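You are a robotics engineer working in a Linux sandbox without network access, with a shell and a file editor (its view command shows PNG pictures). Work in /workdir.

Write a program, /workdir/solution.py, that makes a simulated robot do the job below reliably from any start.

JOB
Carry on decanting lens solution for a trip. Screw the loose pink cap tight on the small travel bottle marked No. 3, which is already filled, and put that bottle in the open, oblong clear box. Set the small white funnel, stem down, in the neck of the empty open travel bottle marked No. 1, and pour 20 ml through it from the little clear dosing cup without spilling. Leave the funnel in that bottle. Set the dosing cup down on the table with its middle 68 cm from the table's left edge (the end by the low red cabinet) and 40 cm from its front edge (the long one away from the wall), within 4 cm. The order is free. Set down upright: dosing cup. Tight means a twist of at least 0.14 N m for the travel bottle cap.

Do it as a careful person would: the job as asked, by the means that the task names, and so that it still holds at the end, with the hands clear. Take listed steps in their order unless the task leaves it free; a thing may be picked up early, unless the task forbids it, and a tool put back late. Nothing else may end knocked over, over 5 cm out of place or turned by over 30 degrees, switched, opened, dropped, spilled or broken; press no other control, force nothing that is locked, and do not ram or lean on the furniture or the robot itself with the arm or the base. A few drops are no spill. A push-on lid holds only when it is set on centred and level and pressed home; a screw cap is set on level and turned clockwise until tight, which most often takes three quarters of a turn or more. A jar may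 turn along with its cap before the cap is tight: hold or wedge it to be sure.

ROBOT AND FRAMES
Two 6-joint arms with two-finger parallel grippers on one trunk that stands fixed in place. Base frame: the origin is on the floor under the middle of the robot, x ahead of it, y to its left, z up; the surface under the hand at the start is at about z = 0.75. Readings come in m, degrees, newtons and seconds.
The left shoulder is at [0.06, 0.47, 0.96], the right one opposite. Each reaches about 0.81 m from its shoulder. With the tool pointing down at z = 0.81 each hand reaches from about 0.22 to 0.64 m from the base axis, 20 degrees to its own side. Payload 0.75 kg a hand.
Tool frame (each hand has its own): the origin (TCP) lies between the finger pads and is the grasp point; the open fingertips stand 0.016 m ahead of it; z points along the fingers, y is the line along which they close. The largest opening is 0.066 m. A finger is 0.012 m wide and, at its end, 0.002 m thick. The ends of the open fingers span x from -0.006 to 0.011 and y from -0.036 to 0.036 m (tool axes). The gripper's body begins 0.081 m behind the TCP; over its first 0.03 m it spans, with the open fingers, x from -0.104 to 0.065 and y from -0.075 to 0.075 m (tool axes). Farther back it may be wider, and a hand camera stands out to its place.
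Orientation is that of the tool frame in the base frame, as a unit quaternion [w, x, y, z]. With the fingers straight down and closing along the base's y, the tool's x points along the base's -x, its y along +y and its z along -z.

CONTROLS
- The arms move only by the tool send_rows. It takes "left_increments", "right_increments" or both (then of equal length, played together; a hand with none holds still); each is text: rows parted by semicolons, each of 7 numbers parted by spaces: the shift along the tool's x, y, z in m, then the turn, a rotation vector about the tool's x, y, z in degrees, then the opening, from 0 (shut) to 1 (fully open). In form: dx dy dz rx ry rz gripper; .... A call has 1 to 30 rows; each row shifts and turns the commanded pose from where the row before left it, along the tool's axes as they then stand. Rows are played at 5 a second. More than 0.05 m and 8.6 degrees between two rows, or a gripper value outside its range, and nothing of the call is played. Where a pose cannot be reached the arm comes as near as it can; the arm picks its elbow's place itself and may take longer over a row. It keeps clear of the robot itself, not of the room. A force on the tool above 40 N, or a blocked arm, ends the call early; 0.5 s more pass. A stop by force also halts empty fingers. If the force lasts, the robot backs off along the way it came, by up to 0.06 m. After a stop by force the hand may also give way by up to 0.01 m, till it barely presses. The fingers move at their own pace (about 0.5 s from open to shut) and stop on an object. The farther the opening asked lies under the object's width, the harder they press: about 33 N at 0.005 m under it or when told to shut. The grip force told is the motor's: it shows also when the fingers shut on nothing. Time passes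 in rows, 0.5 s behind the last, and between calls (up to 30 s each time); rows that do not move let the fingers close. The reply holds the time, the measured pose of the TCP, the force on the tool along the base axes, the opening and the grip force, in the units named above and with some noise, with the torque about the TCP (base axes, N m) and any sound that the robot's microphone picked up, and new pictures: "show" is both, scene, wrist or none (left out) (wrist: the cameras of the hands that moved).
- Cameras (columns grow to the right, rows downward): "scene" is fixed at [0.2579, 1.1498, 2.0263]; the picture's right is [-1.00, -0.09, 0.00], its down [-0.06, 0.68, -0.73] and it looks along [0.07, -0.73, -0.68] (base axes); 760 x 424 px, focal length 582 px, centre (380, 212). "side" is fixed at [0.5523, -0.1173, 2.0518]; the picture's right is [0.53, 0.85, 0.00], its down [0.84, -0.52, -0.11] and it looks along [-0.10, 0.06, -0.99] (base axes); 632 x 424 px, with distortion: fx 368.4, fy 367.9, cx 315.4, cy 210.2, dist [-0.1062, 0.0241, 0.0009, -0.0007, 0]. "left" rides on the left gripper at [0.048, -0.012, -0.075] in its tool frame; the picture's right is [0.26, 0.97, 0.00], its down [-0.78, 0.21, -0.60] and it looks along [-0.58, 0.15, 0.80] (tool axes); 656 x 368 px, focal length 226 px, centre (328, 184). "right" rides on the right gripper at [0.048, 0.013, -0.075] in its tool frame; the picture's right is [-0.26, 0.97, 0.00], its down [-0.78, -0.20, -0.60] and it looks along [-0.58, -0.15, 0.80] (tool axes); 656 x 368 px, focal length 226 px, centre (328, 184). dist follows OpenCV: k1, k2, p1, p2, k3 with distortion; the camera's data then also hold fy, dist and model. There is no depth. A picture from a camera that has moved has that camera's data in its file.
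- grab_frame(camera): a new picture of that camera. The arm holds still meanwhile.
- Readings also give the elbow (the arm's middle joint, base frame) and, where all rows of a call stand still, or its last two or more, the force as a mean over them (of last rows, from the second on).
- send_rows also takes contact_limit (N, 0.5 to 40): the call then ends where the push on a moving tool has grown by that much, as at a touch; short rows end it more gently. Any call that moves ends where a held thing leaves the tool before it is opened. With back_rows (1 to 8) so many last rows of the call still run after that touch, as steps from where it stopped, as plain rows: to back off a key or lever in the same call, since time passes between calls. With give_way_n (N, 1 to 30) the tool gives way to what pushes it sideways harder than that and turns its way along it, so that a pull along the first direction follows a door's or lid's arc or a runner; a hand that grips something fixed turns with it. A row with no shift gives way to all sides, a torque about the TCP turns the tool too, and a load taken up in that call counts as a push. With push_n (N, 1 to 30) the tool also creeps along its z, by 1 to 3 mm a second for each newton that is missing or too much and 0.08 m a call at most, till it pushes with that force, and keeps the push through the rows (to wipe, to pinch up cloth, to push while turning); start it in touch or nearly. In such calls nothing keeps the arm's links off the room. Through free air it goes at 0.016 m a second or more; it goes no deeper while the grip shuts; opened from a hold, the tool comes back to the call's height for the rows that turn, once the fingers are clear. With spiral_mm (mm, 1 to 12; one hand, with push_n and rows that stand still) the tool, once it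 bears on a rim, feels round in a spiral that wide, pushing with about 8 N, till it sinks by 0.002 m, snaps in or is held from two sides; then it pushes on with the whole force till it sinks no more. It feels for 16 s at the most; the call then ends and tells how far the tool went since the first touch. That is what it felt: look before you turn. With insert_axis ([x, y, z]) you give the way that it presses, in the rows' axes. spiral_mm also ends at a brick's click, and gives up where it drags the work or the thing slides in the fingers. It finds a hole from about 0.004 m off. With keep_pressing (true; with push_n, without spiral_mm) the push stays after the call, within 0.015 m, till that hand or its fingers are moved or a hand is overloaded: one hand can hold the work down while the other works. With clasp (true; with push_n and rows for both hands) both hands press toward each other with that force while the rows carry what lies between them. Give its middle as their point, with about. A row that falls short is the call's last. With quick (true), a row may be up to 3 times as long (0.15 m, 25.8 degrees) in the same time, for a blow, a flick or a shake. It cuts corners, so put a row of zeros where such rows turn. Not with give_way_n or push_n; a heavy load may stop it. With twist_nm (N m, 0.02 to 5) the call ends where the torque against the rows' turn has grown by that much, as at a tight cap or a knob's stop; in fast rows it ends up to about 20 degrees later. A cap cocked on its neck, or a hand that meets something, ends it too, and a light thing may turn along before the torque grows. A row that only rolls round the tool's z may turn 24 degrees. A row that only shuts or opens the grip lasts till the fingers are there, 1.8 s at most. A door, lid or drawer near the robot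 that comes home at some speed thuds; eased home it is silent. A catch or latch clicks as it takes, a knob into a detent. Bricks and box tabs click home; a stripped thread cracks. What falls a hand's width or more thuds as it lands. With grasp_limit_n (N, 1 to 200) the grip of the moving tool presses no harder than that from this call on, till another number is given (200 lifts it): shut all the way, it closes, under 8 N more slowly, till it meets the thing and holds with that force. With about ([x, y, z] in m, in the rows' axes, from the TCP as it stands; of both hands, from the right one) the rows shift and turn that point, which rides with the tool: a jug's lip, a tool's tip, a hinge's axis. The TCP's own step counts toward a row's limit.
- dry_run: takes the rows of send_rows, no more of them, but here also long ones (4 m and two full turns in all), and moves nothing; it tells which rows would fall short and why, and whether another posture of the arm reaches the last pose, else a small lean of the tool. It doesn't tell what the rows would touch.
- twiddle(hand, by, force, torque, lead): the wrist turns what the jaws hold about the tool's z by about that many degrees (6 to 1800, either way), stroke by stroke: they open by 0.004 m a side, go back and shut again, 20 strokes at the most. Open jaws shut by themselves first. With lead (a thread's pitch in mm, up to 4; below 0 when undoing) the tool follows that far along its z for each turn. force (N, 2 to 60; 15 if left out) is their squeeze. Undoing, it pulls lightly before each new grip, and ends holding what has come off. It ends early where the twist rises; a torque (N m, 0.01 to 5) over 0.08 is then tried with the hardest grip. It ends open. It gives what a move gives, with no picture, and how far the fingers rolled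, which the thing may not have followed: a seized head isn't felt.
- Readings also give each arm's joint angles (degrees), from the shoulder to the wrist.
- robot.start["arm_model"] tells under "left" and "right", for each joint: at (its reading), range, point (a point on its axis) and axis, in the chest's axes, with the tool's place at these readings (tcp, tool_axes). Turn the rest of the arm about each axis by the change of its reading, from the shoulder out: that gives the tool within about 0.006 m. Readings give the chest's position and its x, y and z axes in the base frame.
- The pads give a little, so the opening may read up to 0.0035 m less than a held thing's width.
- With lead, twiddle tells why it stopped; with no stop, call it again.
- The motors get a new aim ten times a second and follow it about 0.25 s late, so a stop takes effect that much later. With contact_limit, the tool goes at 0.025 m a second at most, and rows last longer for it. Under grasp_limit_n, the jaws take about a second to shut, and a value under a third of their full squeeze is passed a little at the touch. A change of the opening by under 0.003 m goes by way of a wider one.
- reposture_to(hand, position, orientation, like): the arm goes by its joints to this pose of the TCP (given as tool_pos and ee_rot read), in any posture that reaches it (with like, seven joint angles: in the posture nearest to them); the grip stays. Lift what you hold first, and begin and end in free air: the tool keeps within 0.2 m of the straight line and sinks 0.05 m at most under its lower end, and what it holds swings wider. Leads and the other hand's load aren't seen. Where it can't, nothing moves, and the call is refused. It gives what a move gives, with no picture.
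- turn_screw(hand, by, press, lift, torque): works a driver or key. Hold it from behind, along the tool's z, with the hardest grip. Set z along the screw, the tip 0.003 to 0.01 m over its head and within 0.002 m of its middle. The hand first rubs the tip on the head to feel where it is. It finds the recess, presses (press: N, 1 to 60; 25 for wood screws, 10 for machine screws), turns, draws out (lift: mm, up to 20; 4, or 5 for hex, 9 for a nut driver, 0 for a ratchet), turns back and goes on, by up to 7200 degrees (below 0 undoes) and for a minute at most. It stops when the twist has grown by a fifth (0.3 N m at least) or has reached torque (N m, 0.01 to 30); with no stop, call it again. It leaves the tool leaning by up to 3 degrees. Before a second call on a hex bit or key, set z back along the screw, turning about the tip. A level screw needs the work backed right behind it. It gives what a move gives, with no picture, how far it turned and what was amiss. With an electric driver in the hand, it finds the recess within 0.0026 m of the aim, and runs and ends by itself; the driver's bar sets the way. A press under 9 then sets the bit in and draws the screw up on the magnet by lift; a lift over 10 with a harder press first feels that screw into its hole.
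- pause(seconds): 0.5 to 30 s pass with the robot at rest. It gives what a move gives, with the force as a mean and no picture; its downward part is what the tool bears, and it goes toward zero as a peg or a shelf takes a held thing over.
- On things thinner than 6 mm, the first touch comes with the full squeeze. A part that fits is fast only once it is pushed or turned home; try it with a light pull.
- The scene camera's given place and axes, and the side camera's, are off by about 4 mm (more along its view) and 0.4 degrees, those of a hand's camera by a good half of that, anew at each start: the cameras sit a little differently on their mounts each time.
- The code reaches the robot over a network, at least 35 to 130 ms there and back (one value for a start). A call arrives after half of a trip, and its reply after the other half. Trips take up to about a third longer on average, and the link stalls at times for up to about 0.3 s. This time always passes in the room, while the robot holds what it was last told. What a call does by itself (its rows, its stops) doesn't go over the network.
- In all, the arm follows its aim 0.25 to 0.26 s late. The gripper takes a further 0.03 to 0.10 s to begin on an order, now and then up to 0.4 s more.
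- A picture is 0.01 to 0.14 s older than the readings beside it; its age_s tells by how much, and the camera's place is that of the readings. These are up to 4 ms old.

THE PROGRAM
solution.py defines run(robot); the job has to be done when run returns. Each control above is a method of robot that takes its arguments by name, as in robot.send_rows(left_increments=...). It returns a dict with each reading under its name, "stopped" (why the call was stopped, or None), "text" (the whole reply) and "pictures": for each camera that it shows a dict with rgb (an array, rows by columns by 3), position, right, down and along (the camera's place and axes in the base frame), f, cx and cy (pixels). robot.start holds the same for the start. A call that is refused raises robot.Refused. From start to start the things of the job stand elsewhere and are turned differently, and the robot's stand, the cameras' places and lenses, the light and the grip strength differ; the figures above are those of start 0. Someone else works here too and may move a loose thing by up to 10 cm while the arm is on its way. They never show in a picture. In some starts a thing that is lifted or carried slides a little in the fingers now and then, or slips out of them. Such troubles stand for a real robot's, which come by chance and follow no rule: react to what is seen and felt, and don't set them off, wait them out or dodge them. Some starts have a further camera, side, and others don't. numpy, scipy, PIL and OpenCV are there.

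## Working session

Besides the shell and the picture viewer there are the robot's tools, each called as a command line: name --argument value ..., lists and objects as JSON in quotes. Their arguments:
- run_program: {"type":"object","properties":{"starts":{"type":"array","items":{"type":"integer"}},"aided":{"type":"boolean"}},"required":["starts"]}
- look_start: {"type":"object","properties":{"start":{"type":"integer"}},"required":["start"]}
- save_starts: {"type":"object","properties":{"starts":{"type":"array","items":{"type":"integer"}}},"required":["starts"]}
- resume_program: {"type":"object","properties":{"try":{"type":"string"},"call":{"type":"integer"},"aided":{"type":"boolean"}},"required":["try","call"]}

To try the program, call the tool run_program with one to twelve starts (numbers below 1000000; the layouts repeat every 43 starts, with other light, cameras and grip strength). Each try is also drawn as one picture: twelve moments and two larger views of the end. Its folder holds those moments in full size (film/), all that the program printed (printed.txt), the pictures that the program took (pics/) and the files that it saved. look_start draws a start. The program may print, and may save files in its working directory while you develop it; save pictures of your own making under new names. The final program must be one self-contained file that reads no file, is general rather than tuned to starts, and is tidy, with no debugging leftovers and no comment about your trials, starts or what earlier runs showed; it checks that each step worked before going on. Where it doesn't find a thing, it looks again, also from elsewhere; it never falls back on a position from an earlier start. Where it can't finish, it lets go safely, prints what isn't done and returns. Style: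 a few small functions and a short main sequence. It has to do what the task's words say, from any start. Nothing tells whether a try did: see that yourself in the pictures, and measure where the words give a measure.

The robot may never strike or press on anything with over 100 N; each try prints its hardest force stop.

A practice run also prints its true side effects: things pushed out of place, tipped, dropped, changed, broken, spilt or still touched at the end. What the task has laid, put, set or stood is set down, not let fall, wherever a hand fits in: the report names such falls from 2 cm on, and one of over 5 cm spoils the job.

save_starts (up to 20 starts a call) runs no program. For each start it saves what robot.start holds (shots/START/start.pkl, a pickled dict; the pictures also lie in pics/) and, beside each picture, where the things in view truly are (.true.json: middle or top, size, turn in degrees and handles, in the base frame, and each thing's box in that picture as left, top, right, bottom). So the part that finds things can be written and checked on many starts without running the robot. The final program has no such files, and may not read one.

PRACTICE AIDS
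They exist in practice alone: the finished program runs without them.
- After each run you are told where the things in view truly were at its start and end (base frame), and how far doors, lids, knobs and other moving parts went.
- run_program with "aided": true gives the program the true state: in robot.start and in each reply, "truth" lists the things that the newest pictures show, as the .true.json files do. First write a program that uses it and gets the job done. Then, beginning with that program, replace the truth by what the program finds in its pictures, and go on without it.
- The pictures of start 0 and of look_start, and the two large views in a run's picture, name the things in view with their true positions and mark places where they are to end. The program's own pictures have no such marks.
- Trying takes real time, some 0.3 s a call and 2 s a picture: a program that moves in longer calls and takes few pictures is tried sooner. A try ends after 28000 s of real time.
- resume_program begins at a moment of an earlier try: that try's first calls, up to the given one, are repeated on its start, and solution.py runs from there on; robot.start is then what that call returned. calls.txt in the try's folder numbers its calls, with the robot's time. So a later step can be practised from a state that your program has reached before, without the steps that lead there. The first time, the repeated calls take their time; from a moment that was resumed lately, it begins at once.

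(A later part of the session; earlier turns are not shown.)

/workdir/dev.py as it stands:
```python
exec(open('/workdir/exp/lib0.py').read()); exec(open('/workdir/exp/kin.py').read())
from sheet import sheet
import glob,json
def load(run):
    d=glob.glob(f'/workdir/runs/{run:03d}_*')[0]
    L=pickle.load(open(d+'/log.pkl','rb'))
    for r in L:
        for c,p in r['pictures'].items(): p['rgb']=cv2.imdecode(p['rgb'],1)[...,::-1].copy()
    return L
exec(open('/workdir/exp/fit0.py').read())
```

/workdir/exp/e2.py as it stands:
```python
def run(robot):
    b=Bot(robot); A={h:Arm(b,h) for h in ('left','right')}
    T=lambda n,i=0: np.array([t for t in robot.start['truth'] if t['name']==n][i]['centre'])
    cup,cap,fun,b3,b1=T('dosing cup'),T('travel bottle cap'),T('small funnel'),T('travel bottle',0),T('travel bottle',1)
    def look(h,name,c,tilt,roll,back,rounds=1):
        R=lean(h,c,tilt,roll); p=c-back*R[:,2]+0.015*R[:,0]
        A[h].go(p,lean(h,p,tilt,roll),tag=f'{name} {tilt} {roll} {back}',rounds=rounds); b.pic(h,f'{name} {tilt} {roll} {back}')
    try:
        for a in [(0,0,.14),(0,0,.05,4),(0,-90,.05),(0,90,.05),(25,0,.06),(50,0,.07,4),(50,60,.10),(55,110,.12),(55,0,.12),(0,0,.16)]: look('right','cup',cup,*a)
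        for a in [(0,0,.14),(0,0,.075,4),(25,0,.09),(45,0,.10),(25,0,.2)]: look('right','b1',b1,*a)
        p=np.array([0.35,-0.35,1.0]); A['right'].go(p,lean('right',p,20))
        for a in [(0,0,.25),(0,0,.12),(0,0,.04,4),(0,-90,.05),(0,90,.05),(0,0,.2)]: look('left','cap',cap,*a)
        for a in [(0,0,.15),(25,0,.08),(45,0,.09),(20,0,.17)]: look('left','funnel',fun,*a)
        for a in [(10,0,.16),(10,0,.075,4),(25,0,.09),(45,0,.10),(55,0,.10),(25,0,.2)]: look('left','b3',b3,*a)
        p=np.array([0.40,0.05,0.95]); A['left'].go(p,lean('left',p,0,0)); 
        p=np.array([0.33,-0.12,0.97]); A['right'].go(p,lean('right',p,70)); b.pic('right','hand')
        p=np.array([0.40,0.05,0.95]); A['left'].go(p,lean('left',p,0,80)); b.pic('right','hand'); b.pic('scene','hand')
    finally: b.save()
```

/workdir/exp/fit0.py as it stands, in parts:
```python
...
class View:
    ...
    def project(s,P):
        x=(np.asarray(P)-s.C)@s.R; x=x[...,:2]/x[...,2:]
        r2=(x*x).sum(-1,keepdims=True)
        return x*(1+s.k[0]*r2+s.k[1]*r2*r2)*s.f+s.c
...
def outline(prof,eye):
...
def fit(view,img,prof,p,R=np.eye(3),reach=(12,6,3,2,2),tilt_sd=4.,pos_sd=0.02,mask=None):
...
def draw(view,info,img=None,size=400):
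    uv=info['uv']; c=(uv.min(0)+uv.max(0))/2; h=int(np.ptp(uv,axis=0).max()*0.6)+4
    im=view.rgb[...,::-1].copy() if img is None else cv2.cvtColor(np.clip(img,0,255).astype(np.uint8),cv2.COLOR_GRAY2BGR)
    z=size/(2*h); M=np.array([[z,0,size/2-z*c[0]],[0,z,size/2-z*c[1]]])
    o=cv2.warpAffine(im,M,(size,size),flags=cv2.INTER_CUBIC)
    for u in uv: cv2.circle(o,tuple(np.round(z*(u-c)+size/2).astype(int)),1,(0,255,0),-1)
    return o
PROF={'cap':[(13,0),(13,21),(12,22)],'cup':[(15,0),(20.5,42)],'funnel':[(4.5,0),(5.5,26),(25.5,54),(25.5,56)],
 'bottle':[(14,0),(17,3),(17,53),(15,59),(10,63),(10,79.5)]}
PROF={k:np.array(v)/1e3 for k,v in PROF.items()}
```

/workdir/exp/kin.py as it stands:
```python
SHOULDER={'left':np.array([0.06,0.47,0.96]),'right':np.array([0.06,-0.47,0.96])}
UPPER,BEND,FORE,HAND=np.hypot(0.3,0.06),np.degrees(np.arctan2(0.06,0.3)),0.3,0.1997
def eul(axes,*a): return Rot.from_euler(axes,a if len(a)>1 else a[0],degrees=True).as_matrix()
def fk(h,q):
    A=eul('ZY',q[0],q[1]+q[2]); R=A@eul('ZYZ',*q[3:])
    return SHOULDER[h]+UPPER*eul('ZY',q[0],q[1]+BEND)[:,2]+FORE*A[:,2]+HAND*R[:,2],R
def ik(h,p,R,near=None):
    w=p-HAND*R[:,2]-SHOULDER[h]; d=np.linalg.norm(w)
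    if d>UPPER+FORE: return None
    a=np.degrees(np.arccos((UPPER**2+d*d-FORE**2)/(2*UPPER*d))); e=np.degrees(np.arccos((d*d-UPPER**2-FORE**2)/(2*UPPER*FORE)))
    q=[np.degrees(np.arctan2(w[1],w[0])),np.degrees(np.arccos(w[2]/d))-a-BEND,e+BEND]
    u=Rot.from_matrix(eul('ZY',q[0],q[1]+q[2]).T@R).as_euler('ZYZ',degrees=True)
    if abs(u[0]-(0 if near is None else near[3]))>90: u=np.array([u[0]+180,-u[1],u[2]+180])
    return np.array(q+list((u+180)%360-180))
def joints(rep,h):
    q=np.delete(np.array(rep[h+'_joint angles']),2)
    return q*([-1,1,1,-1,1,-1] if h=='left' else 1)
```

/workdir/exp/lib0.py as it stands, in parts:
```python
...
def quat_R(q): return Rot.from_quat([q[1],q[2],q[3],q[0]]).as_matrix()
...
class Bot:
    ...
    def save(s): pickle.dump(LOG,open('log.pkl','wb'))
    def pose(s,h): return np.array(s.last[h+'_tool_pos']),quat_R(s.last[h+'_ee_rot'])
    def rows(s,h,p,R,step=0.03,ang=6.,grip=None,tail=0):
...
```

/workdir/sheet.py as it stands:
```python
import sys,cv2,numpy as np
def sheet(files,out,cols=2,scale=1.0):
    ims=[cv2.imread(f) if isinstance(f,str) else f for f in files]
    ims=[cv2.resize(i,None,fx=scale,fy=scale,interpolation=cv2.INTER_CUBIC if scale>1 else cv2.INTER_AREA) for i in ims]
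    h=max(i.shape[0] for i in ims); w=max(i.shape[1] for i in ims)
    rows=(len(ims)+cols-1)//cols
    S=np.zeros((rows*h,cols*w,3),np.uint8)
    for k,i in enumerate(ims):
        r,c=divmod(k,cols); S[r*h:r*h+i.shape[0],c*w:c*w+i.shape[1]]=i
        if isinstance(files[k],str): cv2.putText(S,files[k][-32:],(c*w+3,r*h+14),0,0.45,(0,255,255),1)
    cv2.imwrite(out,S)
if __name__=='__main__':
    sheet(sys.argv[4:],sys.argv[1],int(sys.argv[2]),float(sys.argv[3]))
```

```bash
cd /workdir; sed -i "s|d=glob.glob(f'/workdir/runs/{run:03d}_\*')\[0\]|d=f'/workdir/runs/{run:03d}_start{start}'|; s/def load(run)/def load(run,start)/" dev.py; cat > t4.py <<'E'
from dev import *
L=load(5,0)
for r in L[-7:]:
    ex=[l for l in r['text'].split('\n') if not l.startswith(('left_','right_','chest','t:'))]
    print(r['tag'],r['t'],ex,[k for k in r if k not in L[1]])
P='runs/005_start2/pics/'
sheet([P+'098_right.png',P+'101_right.png',P+'102_scene.png','runs/005_start2/film/'+sorted(os.listdir('runs/005_start2/film'))[-1]],'v/a.png',2,1.2)
E
python3 t4.py
```

```text
b3 25 0 0.2 97.7 ['taken'] ['taken', "left joints allow a turn about the tool's z of", 'left hand out of reach, approached as far as the arm can']
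 98.6 ["left hand out of reach, approached as far as the arm can: row 1 (row 1: the arm can't take that pose from this posture; short by 0.022 m and 6.0 degrees)", "left joints allow a turn about the tool's z of: [200.0, -260.0]"] ['taken', "left joints allow a turn about the tool's z of", 'left hand out of reach, approached as far as the arm can']
 101.4 ["right joints allow a turn about the tool's z of: [170.0, -170.0]"] ['taken', "left joints allow a turn about the tool's z of", 'left hand out of reach, approached as far as the arm can']
hand 101.4 ['taken'] ['taken', "left joints allow a turn about the tool's z of", 'left hand out of reach, approached as far as the arm can']
 102.3 ["left hand out of reach, approached as far as the arm can: row 1 (row 1: the arm can't take that pose from this posture; short by 0.018 m and 6.0 degrees)", "left joints allow a turn about the tool's z of: [190.0, -270.0]"] ['taken', "left joints allow a turn about the tool's z of", 'left hand out of reach, approached as far as the arm can']
hand 102.3 ['taken'] ['taken', "left joints allow a turn about the tool's z of", 'left hand out of reach, approached as far as the arm can']
hand 102.3 ['taken'] ['taken', "left joints allow a turn about the tool's z of", 'left hand out of reach, approached as far as the arm can']
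```

View /workdir/v/a.png

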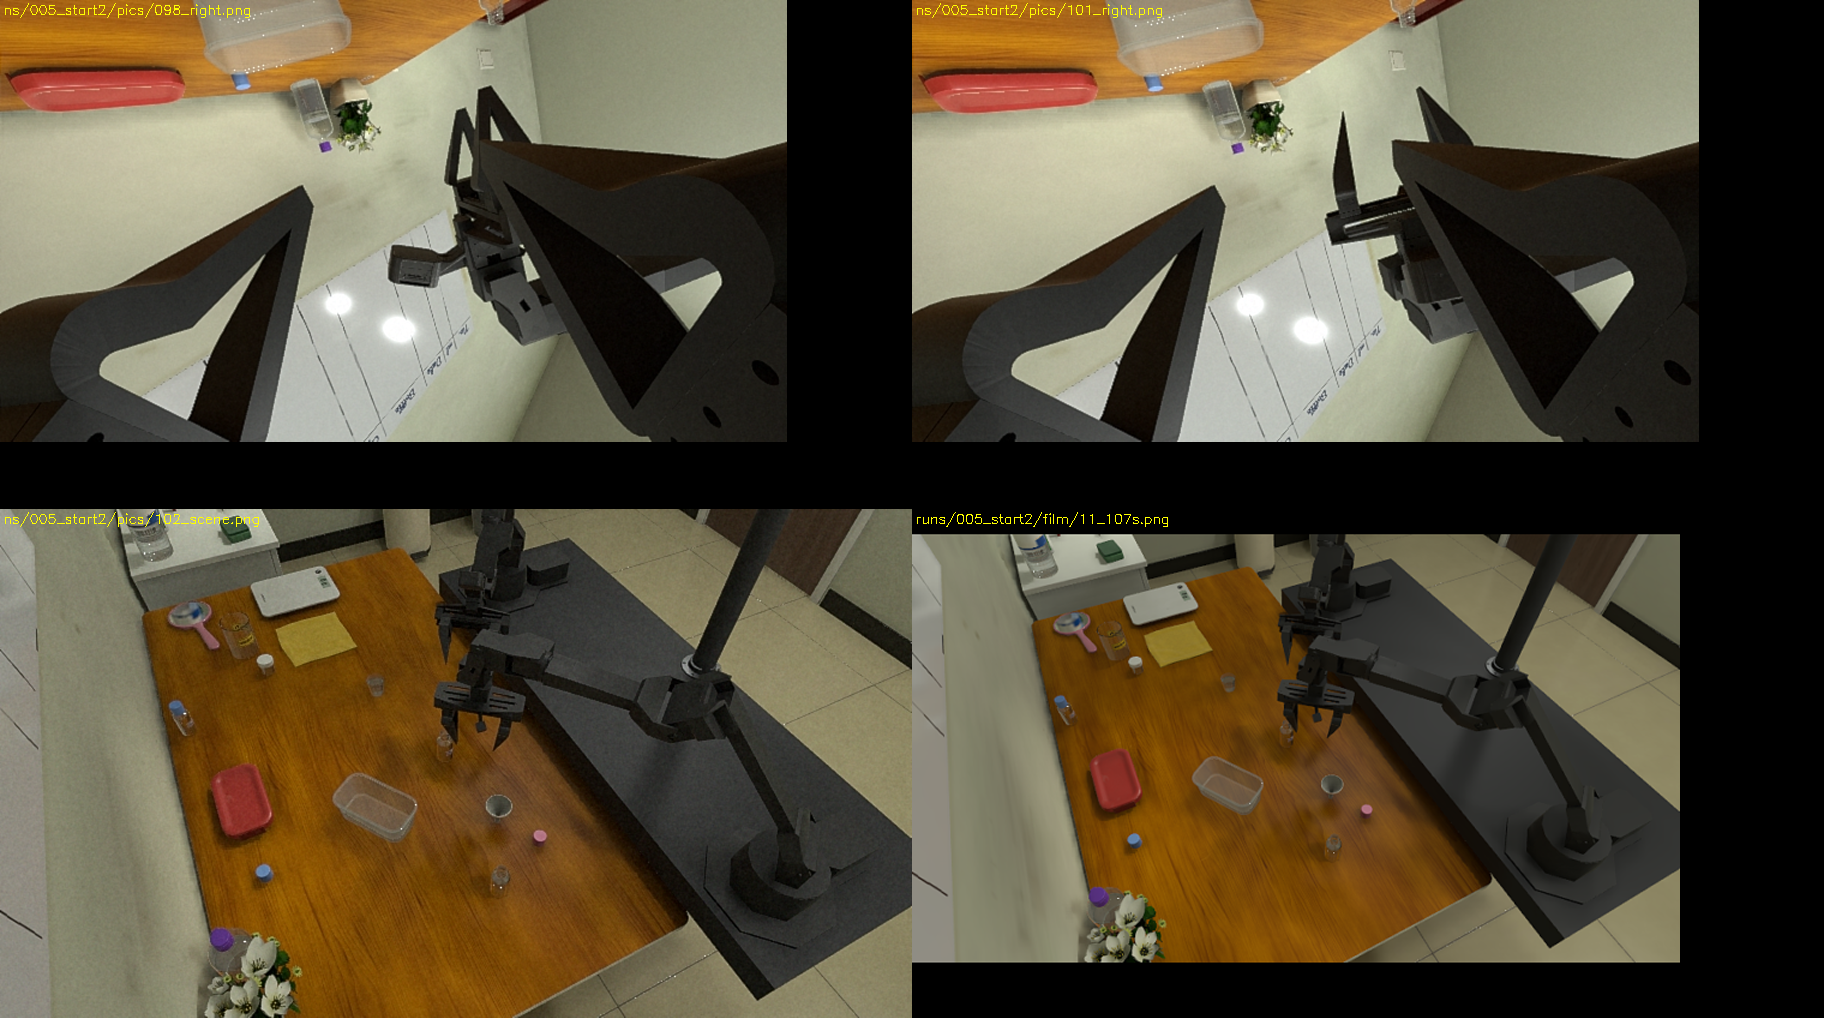

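```bash
cd /workdir; cat > t5.py <<'E'
from dev import *
out=[]
for st in (0,2):
  L=load(5,st); tr=L[0]['truth']
  T=lambda n,i=0: np.array([t for t in tr if t['name']==n][i]['centre'])
  TT={'cup':T('dosing cup'),'cap':T('travel bottle cap'),'funnel':T('small funnel'),'b3':T('travel bottle'),'b1':T('travel bottle',1)}
  for r in L[1:]:
    for c,pic in r['pictures'].items():
        k=r['tag'].split()[0]
        if k not in TT: continue
        v=View(pic); p0=np.r_[TT[k][:2],0.75]; img=v.rgb[...,2].astype(float)
        if k in('b1','b3'):
            u=v.project(p0+[0,0,.04]); h=int(226*0.06/np.linalg.norm(p0+[0,0,.04]-v.C))
            o=cv2.resize(cv2.getRectSubPix(np.clip(img*2.5,0,255).astype(np.uint8),(2*h,2*h),tuple(u)),(270,270),interpolation=cv2.INTER_CUBIC)
            o=cv2.cvtColor(o,cv2.COLOR_GRAY2BGR); cv2.putText(o,r['tag'],(2,12),0,.45,(0,255,255)); out.append(o); continue
        p,R,info=fit(v,img,PROF[k],p0,reach=(25,20,12,6,3,2,2),tilt_sd=8)
        tp,tR=np.array(r[c+'_tool_pos']),quat_R(r[c+'_ee_rot'])
        E=Rot.align_vectors([[0,0,1]],[R[:,2]])[0]
        true=p0+E.apply(tp-p); hd=eul('Z',joints(r,c)[0])
        print(st,r['tag'].ljust(20),'tcp err(rad,tan,z)',np.round(hd.T@(true-tp)*1e3,1),'rot',np.round(hd.T@E.as_rotvec(degrees=True),1)[:2],round(info['rms'],2),joints(r,c).round())
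sheet(out,'v/a.png',6)
E
python3 t5.py
```

```text
0 cup 0 0 0.14         tcp err(rad,tan,z) [-1.5 -3.1 -6. ] rot [0.3 0.6] 0.14 [ 20.  12. 104.   1.  64.  -1.]
0 cup 0 0 0.05         tcp err(rad,tan,z) [-0.2 -3.7 -4.6] rot [0.4 0.6] 0.25 [ 20.  22. 109.   0.  49.   0.]
0 cup 0 -90 0.05       tcp err(rad,tan,z) [ 1.3 -5.1 14.8] rot [0.1 1.5] 0.49 [ 18.  23. 106.  -0.  51. -90.]
0 cup 0 90 0.05        tcp err(rad,tan,z) [-2.  -1.9 -4.2] rot [-0.4  1.7] 0.29 [ 22.  24. 105.  -0.  51.  90.]
0 cup 25 0 0.06        tcp err(rad,tan,z) [ 2.2 -3.6 -5.8] rot [0.7 1.9] 0.46 [ 20.  10. 135.   3.  11.  -4.]
0 cup 50 0 0.07        tcp err(rad,tan,z) [  8.   -5.6 -13.2] rot [ 1. -2.] 0.41 [ 20.  17. 154.  -1. -41.   1.]
0 cup 50 60 0.1        tcp err(rad,tan,z) [ 2.7 -4.8 -9.2] rot [0.6 1. ] 0.38 [ 22.   8. 158.  -0. -36.  60.]
0 cup 55 110 0.12      tcp err(rad,tan,z) [ 4.1 -3.4 -8.3] rot [0.1 1.8] 0.35 [ 23.   6. 163.   1. -44. 110.]
0 cup 55 0 0.12        tcp err(rad,tan,z) [  8.3  -6.2 -15.1] rot [ 1.1 -1.4] 0.43 [ 20.  12. 165.  -0. -52.   0.]
0 cup 0 0 0.16         tcp err(rad,tan,z) [-0.3 -4.1 -6.6] rot [0.8 1. ] 0.13 [ 19.  11. 102.   0.  67.  -2.]
0 cap 0 0 0.25         tcp err(rad,tan,z) [-5.7 18.9  0.5] rot [2.8 1. ] 0.2 [-47.   4.  96.   2.  81.  -1.]
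0 cap 0 0 0.12         tcp err(rad,tan,z) [-4.6 10.4  0.7] rot [3.3 0.7] 0.24 [-46.  12. 110.   0.  58.  -0.]
0 cap 0 0 0.04         tcp err(rad,tan,z) [-2.8  6.9 -0.8] rot [3.1 0.2] 0.2 [-46.  22. 114.   0.  44.  -0.]
0 cap 0 -90 0.05       tcp err(rad,tan,z) [-1.1  8.7  0.3] rot [1.  0.8] 0.53 [-48.  22. 110.  -1.  47. -89.]
0 cap 0 90 0.05        tcp err(rad,tan,z) [-1.  12.5 -0.4] rot [-0.1  2.2] 0.32 [-44.  22. 110.   0.  48.  90.]
0 cap 0 0 0.2          tcp err(rad,tan,z) [-6.2 16.4  0.4] rot [2.7 0.6] 0.24 [-46.   6. 102.  -0.  72.  -0.]
0 funnel 0 0 0.15      tcp err(rad,tan,z) [-3.1 14.2 -4.1] rot [1.5 0.8] 0.22 [-46.  46.  45.  -0.  90.   1.]
0 funnel 25 0 0.08     tcp err(rad,tan,z) [ 4.7 -0.9 -5.7] rot [3.8 3.5] 0.53 [-46.  29.  97.   1.  30.  -1.]
0 funnel 45 0 0.09     tcp err(rad,tan,z) [  5.3 -12.3  -9.8] rot [1.6 1.9] 0.66 [-46.  23. 120.  -5.  -8.   5.]
0 funnel 20 0 0.17     tcp err(rad,tan,z) [ 2.   3.5 -6.5] rot [4.5 1.9] 0.34 [-47.  19.  92.   5.  50.  -5.]
2 cup 0 0 0.14         tcp err(rad,tan,z) [-2.3 -0.3 -3.6] rot [1.2 0.4] 0.12 [18. 16. 99.  1. 66. -0.]
2 cup 0 0 0.05         tcp err(rad,tan,z) [-0.9 -2.4 -2.3] rot [1.3 0.6] 0.28 [ 18.  25. 104.  -0.  52.   0.]
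2 cup 0 -90 0.05       tcp err(rad,tan,z) [-0.5 -2.  -1.6] rot [1.9 1.2] 0.27 [ 16.  27. 100.   2.  54. -90.]
2 cup 0 90 0.05        tcp err(rad,tan,z) [-0.5 -2.3 -2. ] rot [0.8 1.9] 0.24 [ 20.  27. 100.  -0.  53.  90.]
2 cup 25 0 0.06        tcp err(rad,tan,z) [ 1.  -5.8 -3.4] rot [1.1 2.3] 0.35 [ 18.  12. 130.   2.  12.  -3.]
2 cup 50 0 0.07        tcp err(rad,tan,z) [  3.6 -13.  -11.1] rot [ 1.5 -2.4] 0.36 [ 18.  18. 150.   0. -36.  -0.]
2 cup 50 60 0.1        tcp err(rad,tan,z) [  4.  -14.1  -3.9] rot [1.5 2.7] 0.44 [ 20.   8. 154.  -1. -34.  60.]
2 cup 55 110 0.12      tcp err(rad,tan,z) [  2.8 -15.5  -5.1] rot [1.2 1.6] 0.26 [ 21.   7. 159.   0. -41. 110.]
2 cup 55 0 0.12        tcp err(rad,tan,z) [  6.4 -15.7 -14.7] rot [ 1.2 -1.9] 0.34 [ 19.  12. 161.   1. -48.  -0.]
2 cup 0 0 0.16         tcp err(rad,tan,z) [-2.  -0.8 -3.4] rot [1.7 0.7] 0.15 [18. 17. 96.  0. 67. -1.]
2 cap 0 0 0.25         tcp err(rad,tan,z) [ 5.9  7.4 -0.1] rot [ 2.8 -0.2] 0.25 [-46.   3.  96.   0.  81.  -0.]
2 cap 0 0 0.12         tcp err(rad,tan,z) [ 3.   1.2 -2. ] rot [ 2.7 -0.8] 0.2 [-46.  12. 110.  -1.  58.   0.]
2 cap 0 0 0.04         tcp err(rad,tan,z) [ 3.3 -2.3 -3.9] rot [ 2.6 -1.1] 0.23 [-46.  22. 114.  -0.  44.  -0.]
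2 cap 0 -90 0.05       tcp err(rad,tan,z) [ 4.3  1.3 -3.8] rot [ 2.5 -0.5] 0.23 [-48.  22. 110.   0.  47. -90.]
2 cap 0 90 0.05        tcp err(rad,tan,z) [ 0.6  2.2 -2.8] rot [-0.4 -0.9] 0.33 [-44.  22. 110.  -0.  48.  90.]
2 cap 0 0 0.2          tcp err(rad,tan,z) [4.  5.1 0.4] rot [ 2.7 -0.7] 0.23 [-46.   5. 102.   0.  72.  -0.]
2 funnel 0 0 0.15      tcp err(rad,tan,z) [ 5.5  5.4 -4.2] rot [ 1.3 -0.2] 0.23 [-48.  24.  82.   0.  74.  -1.]
2 funnel 25 0 0.08     tcp err(rad,tan,z) [ 8.9 -7.9 -3.6] rot [1.4 0.8] 0.52 [-48.  15. 120.  -0.  21.   0.]
2 funnel 45 0 0.09     tcp err(rad,tan,z) [  5.8 -18.6  -3.9] rot [-0.9 -1.5] 0.58 [-48.  13. 140.   0. -18.  -0.]
2 funnel 20 0 0.17     tcp err(rad,tan,z) [ 6.5 -1.4 -5.1] rot [ 1.9 -0.6] 0.4 [-48.   3. 115.  -0.  42.   0.]
```

View /workdir/v/a.png

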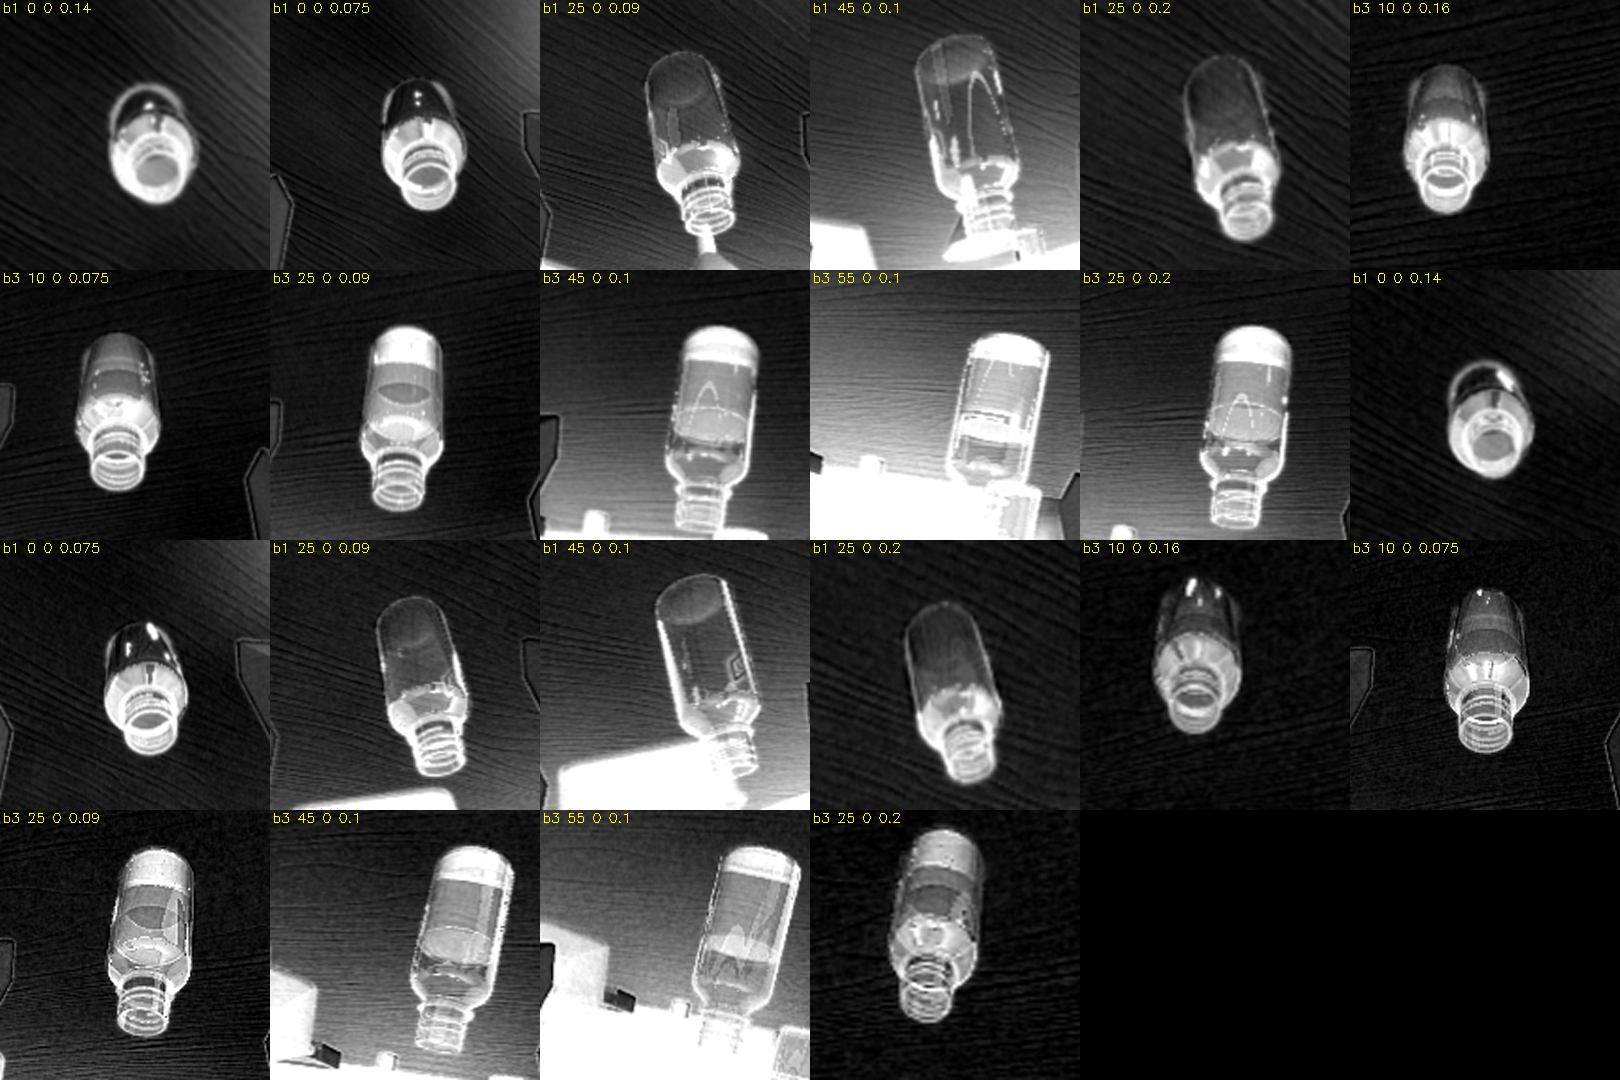

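```bash
cd /workdir; cat > exp/fit1.py <<'E'
def feature(view):
    rgb=view.rgb.astype(np.float32); r,b=rgb[...,0],rgb[...,2]
    sm=cv2.GaussianBlur(rgb,(0,0),1.2); level=np.percentile(r[:120],70)
    dark=((sm[...,0]-sm[...,2]<0.12*level)&(sm[...,0]<0.42*level)).astype(np.uint8)
    dark=cv2.dilate(cv2.morphologyEx(dark,cv2.MORPH_OPEN,np.ones((7,7))),np.ones((7,7)))
    free=1-dark.astype(np.float32); free[:2]=free[-2:]=0; free[:,:2]=free[:,-2:]=0
    img=cv2.GaussianBlur(b,(0,0),0.6)*150/level
    lg=np.log(cv2.GaussianBlur(img,(0,0),0.7)+15)
    gy,gx=np.gradient(lg); m=np.sqrt(gx*gx+gy*gy+0.05**2)
    return img,np.dstack([gx/m,gy/m])*free[...,None],free
def edge_model(view,prof,p,R):
    P,N=outline(prof,R.T@(view.C-p)); W=p+P@R.T; uv=view.project(W)
    n=((N@R.T)@view.R)[:,:2]; n/=np.linalg.norm(n,axis=1,keepdims=True)
    _,i=np.unique(np.round(uv/1.5),axis=0,return_index=True)
    return W[i],uv[i],n[i]
def coarse(view,F,prof,p,R,span):
    best=(-1,p)
    for k in (0.93,1,1.07):
        c=p+R[:,2]*prof[:,1].mean(); q=p+(c-view.C)*(k-1)
        W,uv,n=edge_model(view,prof,q,R); depth=((c-view.C)*k)@view.R[:,2]
        s=int(span*view.f[0]/depth)+1; uv=np.round(uv).astype(int); pad=400
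        G=np.pad(F[1],((pad,pad),(pad,pad),(0,0))); S=np.zeros((2*s+1,2*s+1),np.float32)
        for (u,v),m in zip(uv+pad,n): S-=G[v-s:v+s+1,u-s:u+s+1]@m.astype(np.float32)
        S/=len(uv); j=np.array(np.unravel_index(S.argmax(),S.shape))[::-1]-s
        if S.max()>best[0]: best=(S.max(),q+view.R[:,:2]@j*depth/view.f[0])
    return best
def edges(F,uv,n,k):
    t=np.arange(-k-2,k+2.01,0.25); xy=(uv[:,None]+t[None,:,None]*n[:,None]).transpose(2,0,1)[::-1]
    v=map_coordinates(F[0],xy,order=1,mode='nearest'); free=map_coordinates(F[2],uv.T[::-1],order=1)
    g=v[:,:-6]-v[:,6:]; t=t[3:-3]
    sc=np.tanh(g/(v[:,6:]+15)/0.6)*np.exp(-0.5*(t/k)**2)
    peak=(g[:,1:-1]>=g[:,:-2])&(g[:,1:-1]>=g[:,2:]); sc=sc[:,1:-1]*peak
    j=sc.argmax(1); i=np.arange(len(j)); a,b,c=g[i,j],g[i,j+1],g[i,j+2]
    e=t[j+1]+0.25*np.clip(0.5*(a-c)/np.minimum(a-2*b+c,-1e-6),-.5,.5)
    return e,np.clip(sc[i,j],0,1)*free
def refine(view,F,prof,p,R,tilt_sd=4.,pos_sd=0.02,reach=(4,3,2,2,1.5,1.5)):
    p=np.array(p,float);p0=p.copy();R0=R.copy(); w=np.zeros(3)
    for k in reach:
        W,uv,n=edge_model(view,prof,p,R); e,wt=edges(F,uv,n,k); c=p+R[:,2]*prof[:,1].mean()
        J=np.zeros((len(W),6))
        for a,d in enumerate(np.eye(3)*1e-5):
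            J[:,a]=((view.project(W+d)-uv)*n).sum(1)/1e-5
            J[:,3+a]=((view.project(W+np.cross(d,W-c))-uv)*n).sum(1)/1e-5
        pr=np.r_[[1/pos_sd]*3,[1/np.radians(tilt_sd)]*3]*2; x=np.zeros(6)
        for _ in range(6):
            ww=np.sqrt(wt/(1+((e-J@x)/(0.3*k))**2))
            x=np.linalg.lstsq(np.vstack([J*ww[:,None],np.diag(pr)]),np.r_[e*ww,pr*np.r_[p0-p,-w]],rcond=None)[0]
        dR=Rot.from_rotvec(x[3:]).as_matrix(); p=c+x[:3]+dR@(p-c); R=dR@R; w=Rot.from_matrix(R@R0.T).as_rotvec()
    e=e-J@x
    return p,R,dict(uv=uv,n=n,e=e,wt=wt,W=W,rms=np.sqrt(np.average(np.minimum(e*e,1),weights=wt+1e-9)),score=np.mean(wt*np.exp(-e*e/2)))
def locate(view,prof,p,R=np.eye(3),span=0.03,F=None,**kw):
    F=F or feature(view)
    s,p=coarse(view,F,prof,p,R,span); s,p=coarse(view,F,prof,p,R,0.004)
    return refine(view,F,prof,p,R,**kw)
E
echo "exec(open('/workdir/exp/fit1.py').read())" >> dev.py
cat > t6.py <<'E'
from dev import *
PROF['bottle']=np.array([(14,0),(16.8,3),(16.8,53),(15,58),(10,63),(10,79.5)])/1e3
out=[];obs=[]
for st in (0,2):
  L=load(5,st); tr=L[0]['truth']
  T=lambda n,i=0: np.array([t for t in tr if t['name']==n][i]['centre'])
  TT={'cup':T('dosing cup'),'cap':T('travel bottle cap'),'funnel':T('small funnel'),'b3':T('travel bottle'),'b1':T('travel bottle',1)}
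  for r in L[1:]:
    for c,pic in r['pictures'].items():
        k=r['tag'].split()[0]
        if k not in TT: continue
        v=View(pic); p0=np.r_[TT[k][:2],0.75]; F=feature(v); kind={'b1':'bottle','b3':'bottle'}.get(k,k)
        p,R,info=locate(v,PROF[kind],p0,F=F)
        obs.append(dict(st=st,hand=c,tag=r['tag'],kind=kind,v=v,F=F,p=p,R=R,p0=p0,q=joints(r,c),tp=np.array(r[c+'_tool_pos']),tR=quat_R(r[c+'_ee_rot']),rep={a:b for a,b in r.items() if a!='pictures'}))
        if kind in('bottle','funnel') and (st==0 or kind=='funnel'):
            o=draw(v,info,F[0]*(2 if kind=='bottle' else 1.2),330); cv2.putText(o,r['tag']+' %.2f %.2f'%(info['rms'],info['score']),(2,12),0,.45,(0,255,255)); out.append(o)
pickle.dump(obs,open('obs.pkl','wb'))
sheet(out[:18],'v/a.png',6)
E
python3 t6.py
```

```text
(no output)
```

View /workdir/v/a.png

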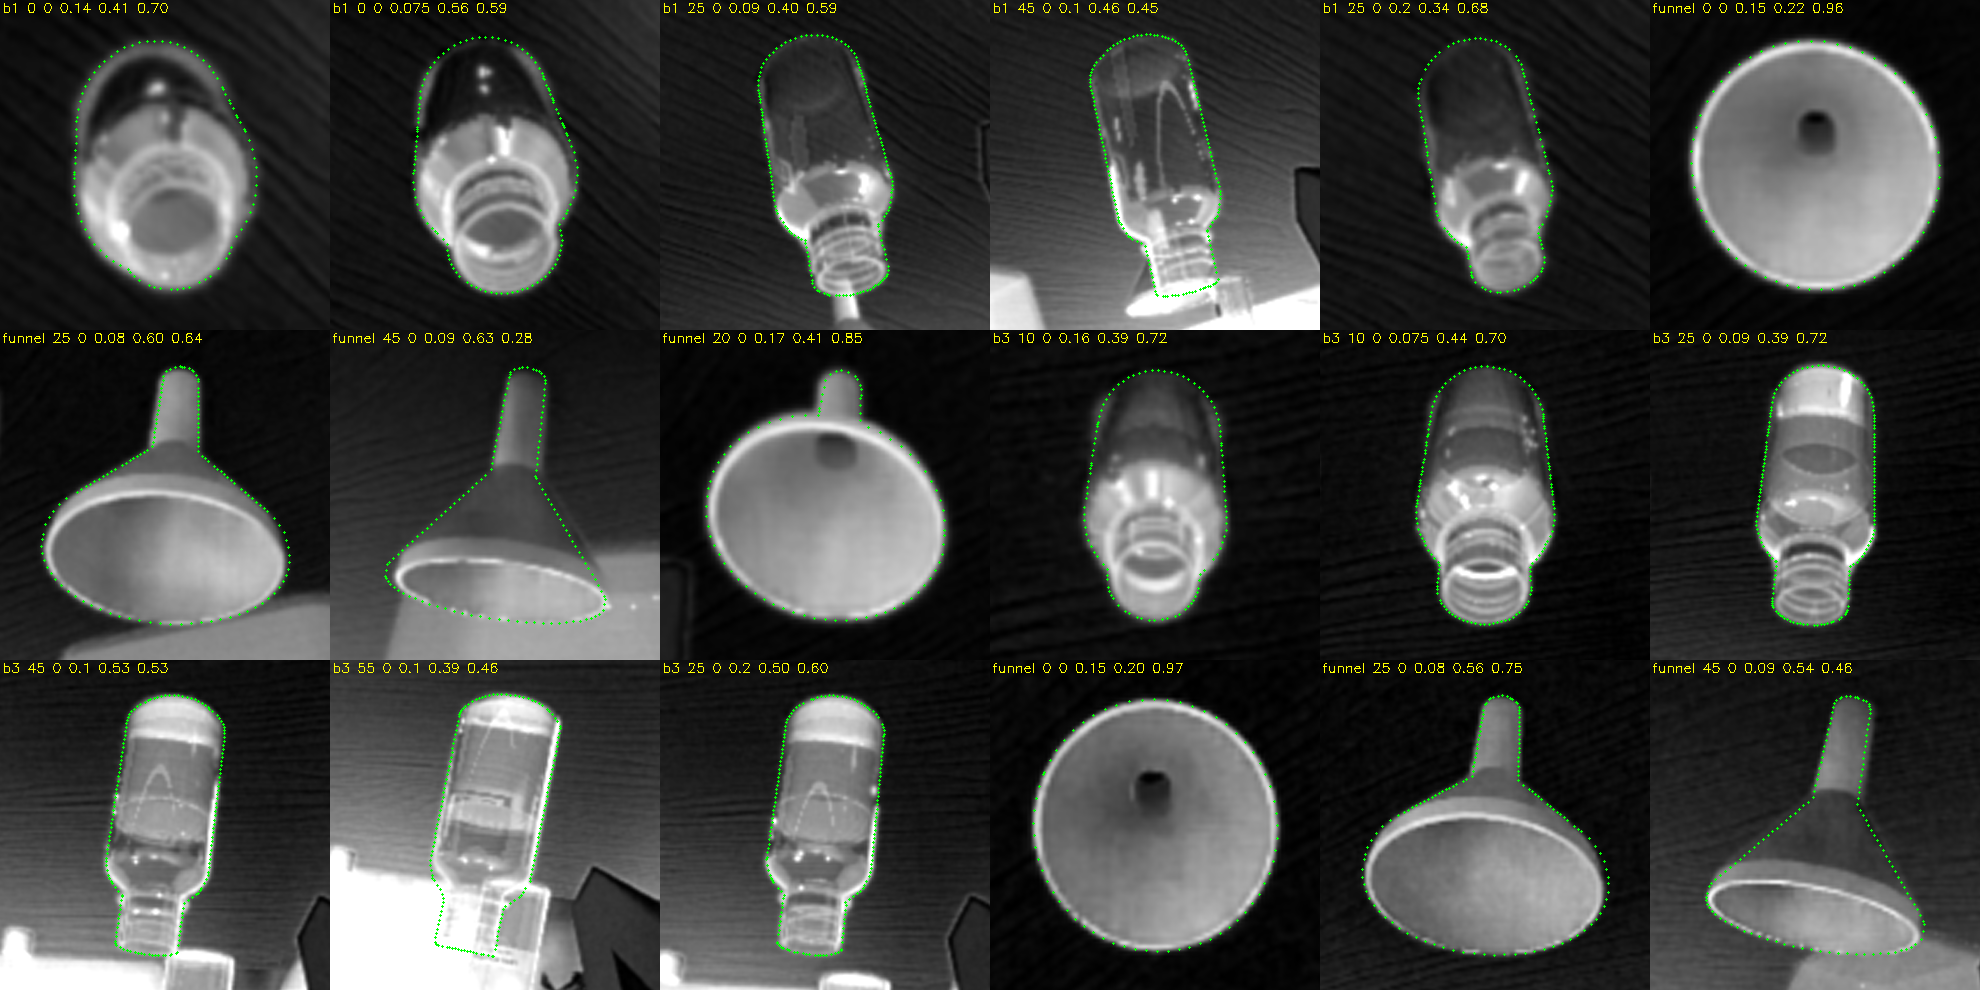

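```bash
cd /workdir; cat > prof.py <<'E'
from dev import *
from scipy.spatial import cKDTree
obs=pickle.load(open('obs.pkl','rb'))
PAR={'cap':(lambda x:[(x[0],0),(x[0],x[1]),(x[2],22)],[13,21,12]),
 'cup':(lambda x:[(x[0],0),(x[1],42)],[15,20.5]),
 'funnel':(lambda x:[(x[0],0),(x[1],x[2]),(x[3],x[4]),(x[5],56)],[4,5,24,24.5,51,25]),
 'bottle':(lambda x:[(x[0],0),(x[1],x[2]),(x[1],x[3]),(x[4],x[5]),(x[6],x[7]),(x[6],79.5)],[14,16.8,3,53,15,58,10,63])}
res={}
for kind,(mk,x) in PAR.items():
    x=np.array(x+[0.],float); O=[o for o in obs if o['kind']==kind]
    for it in range(6):
        prof=np.array(mk(x))/1e3; A=[];B=[]
        for o in O:
            o['p'],o['R'],I=refine(o['v'],o['F'],prof,o['p'],o['R'],tilt_sd=20,pos_sd=.1,reach=(2,2,1.5)); o['I']=I
            v=o['v']; m=I['uv']+I['e'][:,None]*I['n']
            def resid(x):
                P,N=outline(np.array(mk(x))/1e3,o['R'].T@(v.C-o['p'])); uv=v.project(o['p']+P@o['R'].T); n=((N@o['R'].T)@v.R)[:,:2]; n/=np.linalg.norm(n,axis=1,keepdims=True)
                j=cKDTree(uv).query(m)[1]; return ((m-uv[j])*n[j]).sum(1)-x[-1]
            r=resid(x); Jx=np.array([(resid(x+d)-resid(x-d))/0.4 for d in np.eye(len(x))*0.2]).T
            W=I['W']; c=W.mean(0); J=np.array([((v.project(W+d)-v.project(W))*I['n']).sum(1) for d in np.eye(3)*1e-5]+[((v.project(W+np.cross(d,W-c))-v.project(W))*I['n']).sum(1) for d in o['R'].T[:2]*1e-4]).T
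            w=np.sqrt(I['wt']/(1+(I['e']/.7)**2))[:,None]; Q=np.linalg.qr(J*w)[0]; pr=lambda M:M-Q@(Q.T@M)
            A.append(pr(Jx*w)); B.append(pr(r[:,None]*w)[:,0])
        A=np.vstack(A+[np.diag([.5]*(len(x)-1)+[100])]);B=np.concatenate(B+[np.zeros(len(x))]); x=x-np.linalg.lstsq(A,B,rcond=None)[0]
    print(kind,np.round(mk(x),1).tolist(),x[-1].round(2),np.round([o['I']['rms'] for o in O],2)); res[kind]=np.array(mk(x))/1e3
pickle.dump(obs,open('obs2.pkl','wb'))
E
python3 prof.py
cat > cal.py <<'E'
from dev import *
obs=pickle.load(open('obs2.pkl','rb'))
H={'cap':.011,'cup':.021,'funnel':.04,'bottle':.045}
def levers(h,q):
    t2,t3,t5=np.radians([q[1]+BEND,q[1]+q[2],q[1]+q[2]+q[4]])
    a,b,c=np.sin([t2,t3,t5]); return np.array([0,0.5*a+0.4*b+0.1*c,0.4*b+0.1*c,0,c*0.5,0])
for st in (0,2):
 for h in ('left','right'):
  O=[o for o in obs if o['st']==st and o['hand']==h and o['I']['rms']<0.5 and o['I']['score']>0.5]
  def res(x):
    out=[]
    for o in O:
        q=ik(h,o['tp'],o['tR'],o['q']); p,R=fk(h,q+x[:6]+x[6:12]*levers(h,q))
        E=R@Rot.from_rotvec(x[15:18],degrees=True).as_matrix()@o['tR'].T
        c=o['p']+o['R'][:,2]*H[o['kind']]
        pw=p+R@x[12:15]/1e3+E@(c-o['tp']); ax=E@o['R'][:,2]
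        out.append(np.r_[(pw-o['p0']-[0,0,H[o['kind']]])*1e3,np.degrees(ax[:2])])
    return np.array(out)
  for name,sd in (('offs',[5]*6+[1e-3]*6+[1.2]*3+[.2]*3),('offs+sag',[5]*6+[2]*6+[1.2]*3+[.2]*3)):
    s=least_squares(lambda x:np.r_[(res(x)*[1,1,.6,.5,.5]).ravel(),x/sd*0.5],np.zeros(18),loss='soft_l1')
    print(st,h,len(O),name,s.x[:6].round(1),s.x[[7,8,10]].round(1),s.x[12:].round(1),'rms',np.sqrt((res(s.x)**2).mean(0)).round(1))
  if st==0:
    for o,r in zip(O,res(s.x)): print('    ',o['tag'].ljust(20),r.round(1))
E
python3 cal.py
```

```text
cap [[13.1, 0.0], [13.1, 21.4], [12.8, 22.0]] 0.0 [0.16 0.16 0.11 0.11 0.2  0.24 0.24 0.1  0.14 0.14 0.25 0.19]
cup [[16.3, 0.0], [21.5, 42.0]] -0.0 [0.11 0.17 0.17 0.22 0.2  0.27 0.21 0.23 0.24 0.11 0.1  0.18 0.17 0.18 0.16 0.27 0.17 0.17 0.21 0.11]
funnel [[5.2, 0.0], [6.3, 24.7], [24.5, 50.9], [25.4, 56.0]] 0.0 [0.1  0.19 0.26 0.14 0.11 0.18 0.34 0.12]
bottle [[16.5, 0.0], [17.0, 1.1], [17.0, 52.6], [16.0, 55.7], [9.4, 61.9], [9.4, 79.5]] 0.0 [0.37 0.41 0.34 0.4  0.32 0.3  0.34 0.38 0.38 0.37 0.35 0.31 0.37 0.33 0.4  0.28 0.44 0.4  0.37 0.33 0.41 0.32]
0 left 14 offs [-1.1  1.6 -2.7  5.   3.8 -0.2] [ 0. -0. -0.] [ 0.9  0.3  1.4  0.2 -0.3 -0. ] rms [1.6 2.4 3.  2.3 1.2]
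0 left 14 offs+sag [-1.1  1.1 -1.5  5.1  4.3 -0.2] [ 1.5 -5.  -1.5] [ 1.6  0.2 -0.2  0.5 -0.1 -0. ] rms [1.7 2.3 2.7 2.3 1.4]
     cap 0 0 0.25         [-0.1  0.2 -0.3  0.1 -0.6]
     cap 0 0 0.12         [ 0.8 -1.6 -2.8  1.4 -1.8]
     cap 0 0 0.04         [-0.3 -1.4 -3.8  1.7 -1.7]
     cap 0 -90 0.05       [ 0.2 -0.9 -3.3  0.4  0.5]
     cap 0 90 0.05        [-1.6 -0.6 -5.3 -2.4 -3.5]
     cap 0 0 0.2          [ 0.5 -0.8 -1.4  0.7 -1.3]
     funnel 0 0 0.15      [-5.2  5.5  0.5  0.   0.3]
     funnel 25 0 0.08     [-0.8 -0.8 -0.7  0.1 -0.1]
     funnel 20 0 0.17     [-0.3  0.1  5.3 -0.1  0.1]
     b3 10 0 0.16         [ 0.   4.1  2.4  0.5 -0.2]
     b3 10 0 0.075        [-0.9  3.8  0.9 -0.2  0. ]
     b3 25 0 0.09         [ 2.5  1.6  1.5 -1.3  0.6]
     b3 45 0 0.1          [-0.6  0.2  0.  -6.   2. ]
     b3 25 0 0.2          [-0.1  0.3  1.5 -4.6  1.3]
0 right 14 offs [-0.3  1.1 -1.1  0.2  1.4  1.7] [ 0. -0. -0.] [ 2.  -0.9 -2.4  0.  -0.1  0. ] rms [2.3 1.  3.2 0.7 0.6]
0 right 14 offs+sag [-0.4  0.5 -0.7  0.2  2.   1.8] [ 1.2 -2.5 -1.1] [ 1.9 -0.9 -2.1  0.  -0.1  0. ] rms [2.2 0.5 3.6 0.7 0.6]
     cup 0 0 0.14         [ 2.  -0.5 -2.5  0.5  0.5]
     cup 0 0 0.05         [ 0.7 -0.3 -1.5  0.6  0.6]
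     cup 0 -90 0.05       [-0.2  0.3 -2.5 -0.3  0.9]
     cup 0 90 0.05        [-0.1 -1.  -2.1  0.1 -0.3]
     cup 25 0 0.06        [ 2.6 -0.1  0.2  0.6  0.2]
     cup 50 0 0.07        [-1.2 -0.5 -0.1 -1.1 -0.4]
     cup 50 60 0.1        [ 2.4  0.2 -0.1 -1.2 -0.7]
     cup 55 110 0.12      [ 2.3  0.5 -0.6  1.  -0.9]
     cup 55 0 0.12        [-1.1 -0.7  0.2 -0.7 -0.5]
     cup 0 0 0.16         [ 2.  -0.6 -2.6  0.1  0.6]
     b1 0 0 0.14          [-3.1 -0.2  4.2 -0.4  0.2]
     b1 0 0 0.075         [-3.3  0.   0.9 -0.2  0.4]
     b1 25 0 0.09         [-3.4 -0.5  3.6 -0.7 -0.9]
     b1 25 0 0.2          [-2.3 -0.5 10.9 -0.5 -0.9]
2 left 15 offs [-1.5  0.7 -1.   3.9  0.5 -3.4] [ 0. -0. -0.] [-0.1 -1.5  2.4  0.1 -0.4 -0. ] rms [1.  0.8 4.  1.9 0.8]
2 left 15 offs+sag [-1.5  2.1 -1.1  3.9  0.5 -3.9] [-1.7 -0.3 -2.3] [ 0.1 -1.7 -0.2  0.  -0.4 -0. ] rms [0.7 0.8 4.  1.9 1. ]
2 right 15 offs [-1.   0.9 -0.7  1.8  1.   1.1] [ 0. -0. -0.] [ 2.4  1.  -5.   0.1  0.   0. ] rms [1.8 0.9 3.8 0.9 0.5]
2 right 15 offs+sag [-1.   0.  -0.4  1.8  1.6  1.3] [ 2.2 -2.7 -0.5] [ 2.5  1.  -5.4  0.1 -0.   0. ] rms [1.6 0.7 4.1 1.  0.5]
```

```bash
cd /workdir; cat > wood.py <<'E'
from dev import *
obs=pickle.load(open('obs2.pkl','rb'))
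RES=0.0008
def ortho(v,x0,y0,nx,ny):
    X,Y=np.meshgrid(x0+np.arange(nx)*RES,y0+np.arange(ny)*RES); P=np.dstack([X,Y,np.full_like(X,.75)])
    uv=v.project(P).astype(np.float32); depth=(P-v.C)@v.R[:,2]
    rgb=v.rgb.astype(np.float32); wood=((rgb[...,2]<0.3*rgb[...,0])&(rgb[...,0]>50)&(rgb[...,1]<.75*rgb[...,0])).astype(np.uint8)
    wood=cv2.erode(wood,np.ones((9,9)),borderValue=0)
    lum=np.log(rgb[...,0]+rgb[...,1]+5)
    m=cv2.remap(wood,uv[...,0],uv[...,1],cv2.INTER_NEAREST)*(depth>0.02)*(np.linalg.norm(P-v.C,axis=2)<2.2*(v.C[2]-.75))
    g=cv2.remap(lum,uv[...,0],uv[...,1],cv2.INTER_CUBIC); m=m.astype(np.float32)
    nb=lambda s: cv2.GaussianBlur(g*m,(0,0),s)/(cv2.GaussianBlur(m,(0,0),s)+1e-6)
    return (nb(0.8)-nb(4))*m,m
if __name__=='__main__':
    O=[o for o in obs if o['st']==2 and o['hand']=='left']
    out=[np.clip(128+ortho(o['v'],0.2,-0.1,560,620)[0]*1500,0,255).astype(np.uint8) for o in [O[0],O[1],O[7]]]
    sheet([cv2.cvtColor(o,cv2.COLOR_GRAY2BGR) for o in out],'v/a.png',3)
E
python3 wood.py
```

```text
(no output)
```

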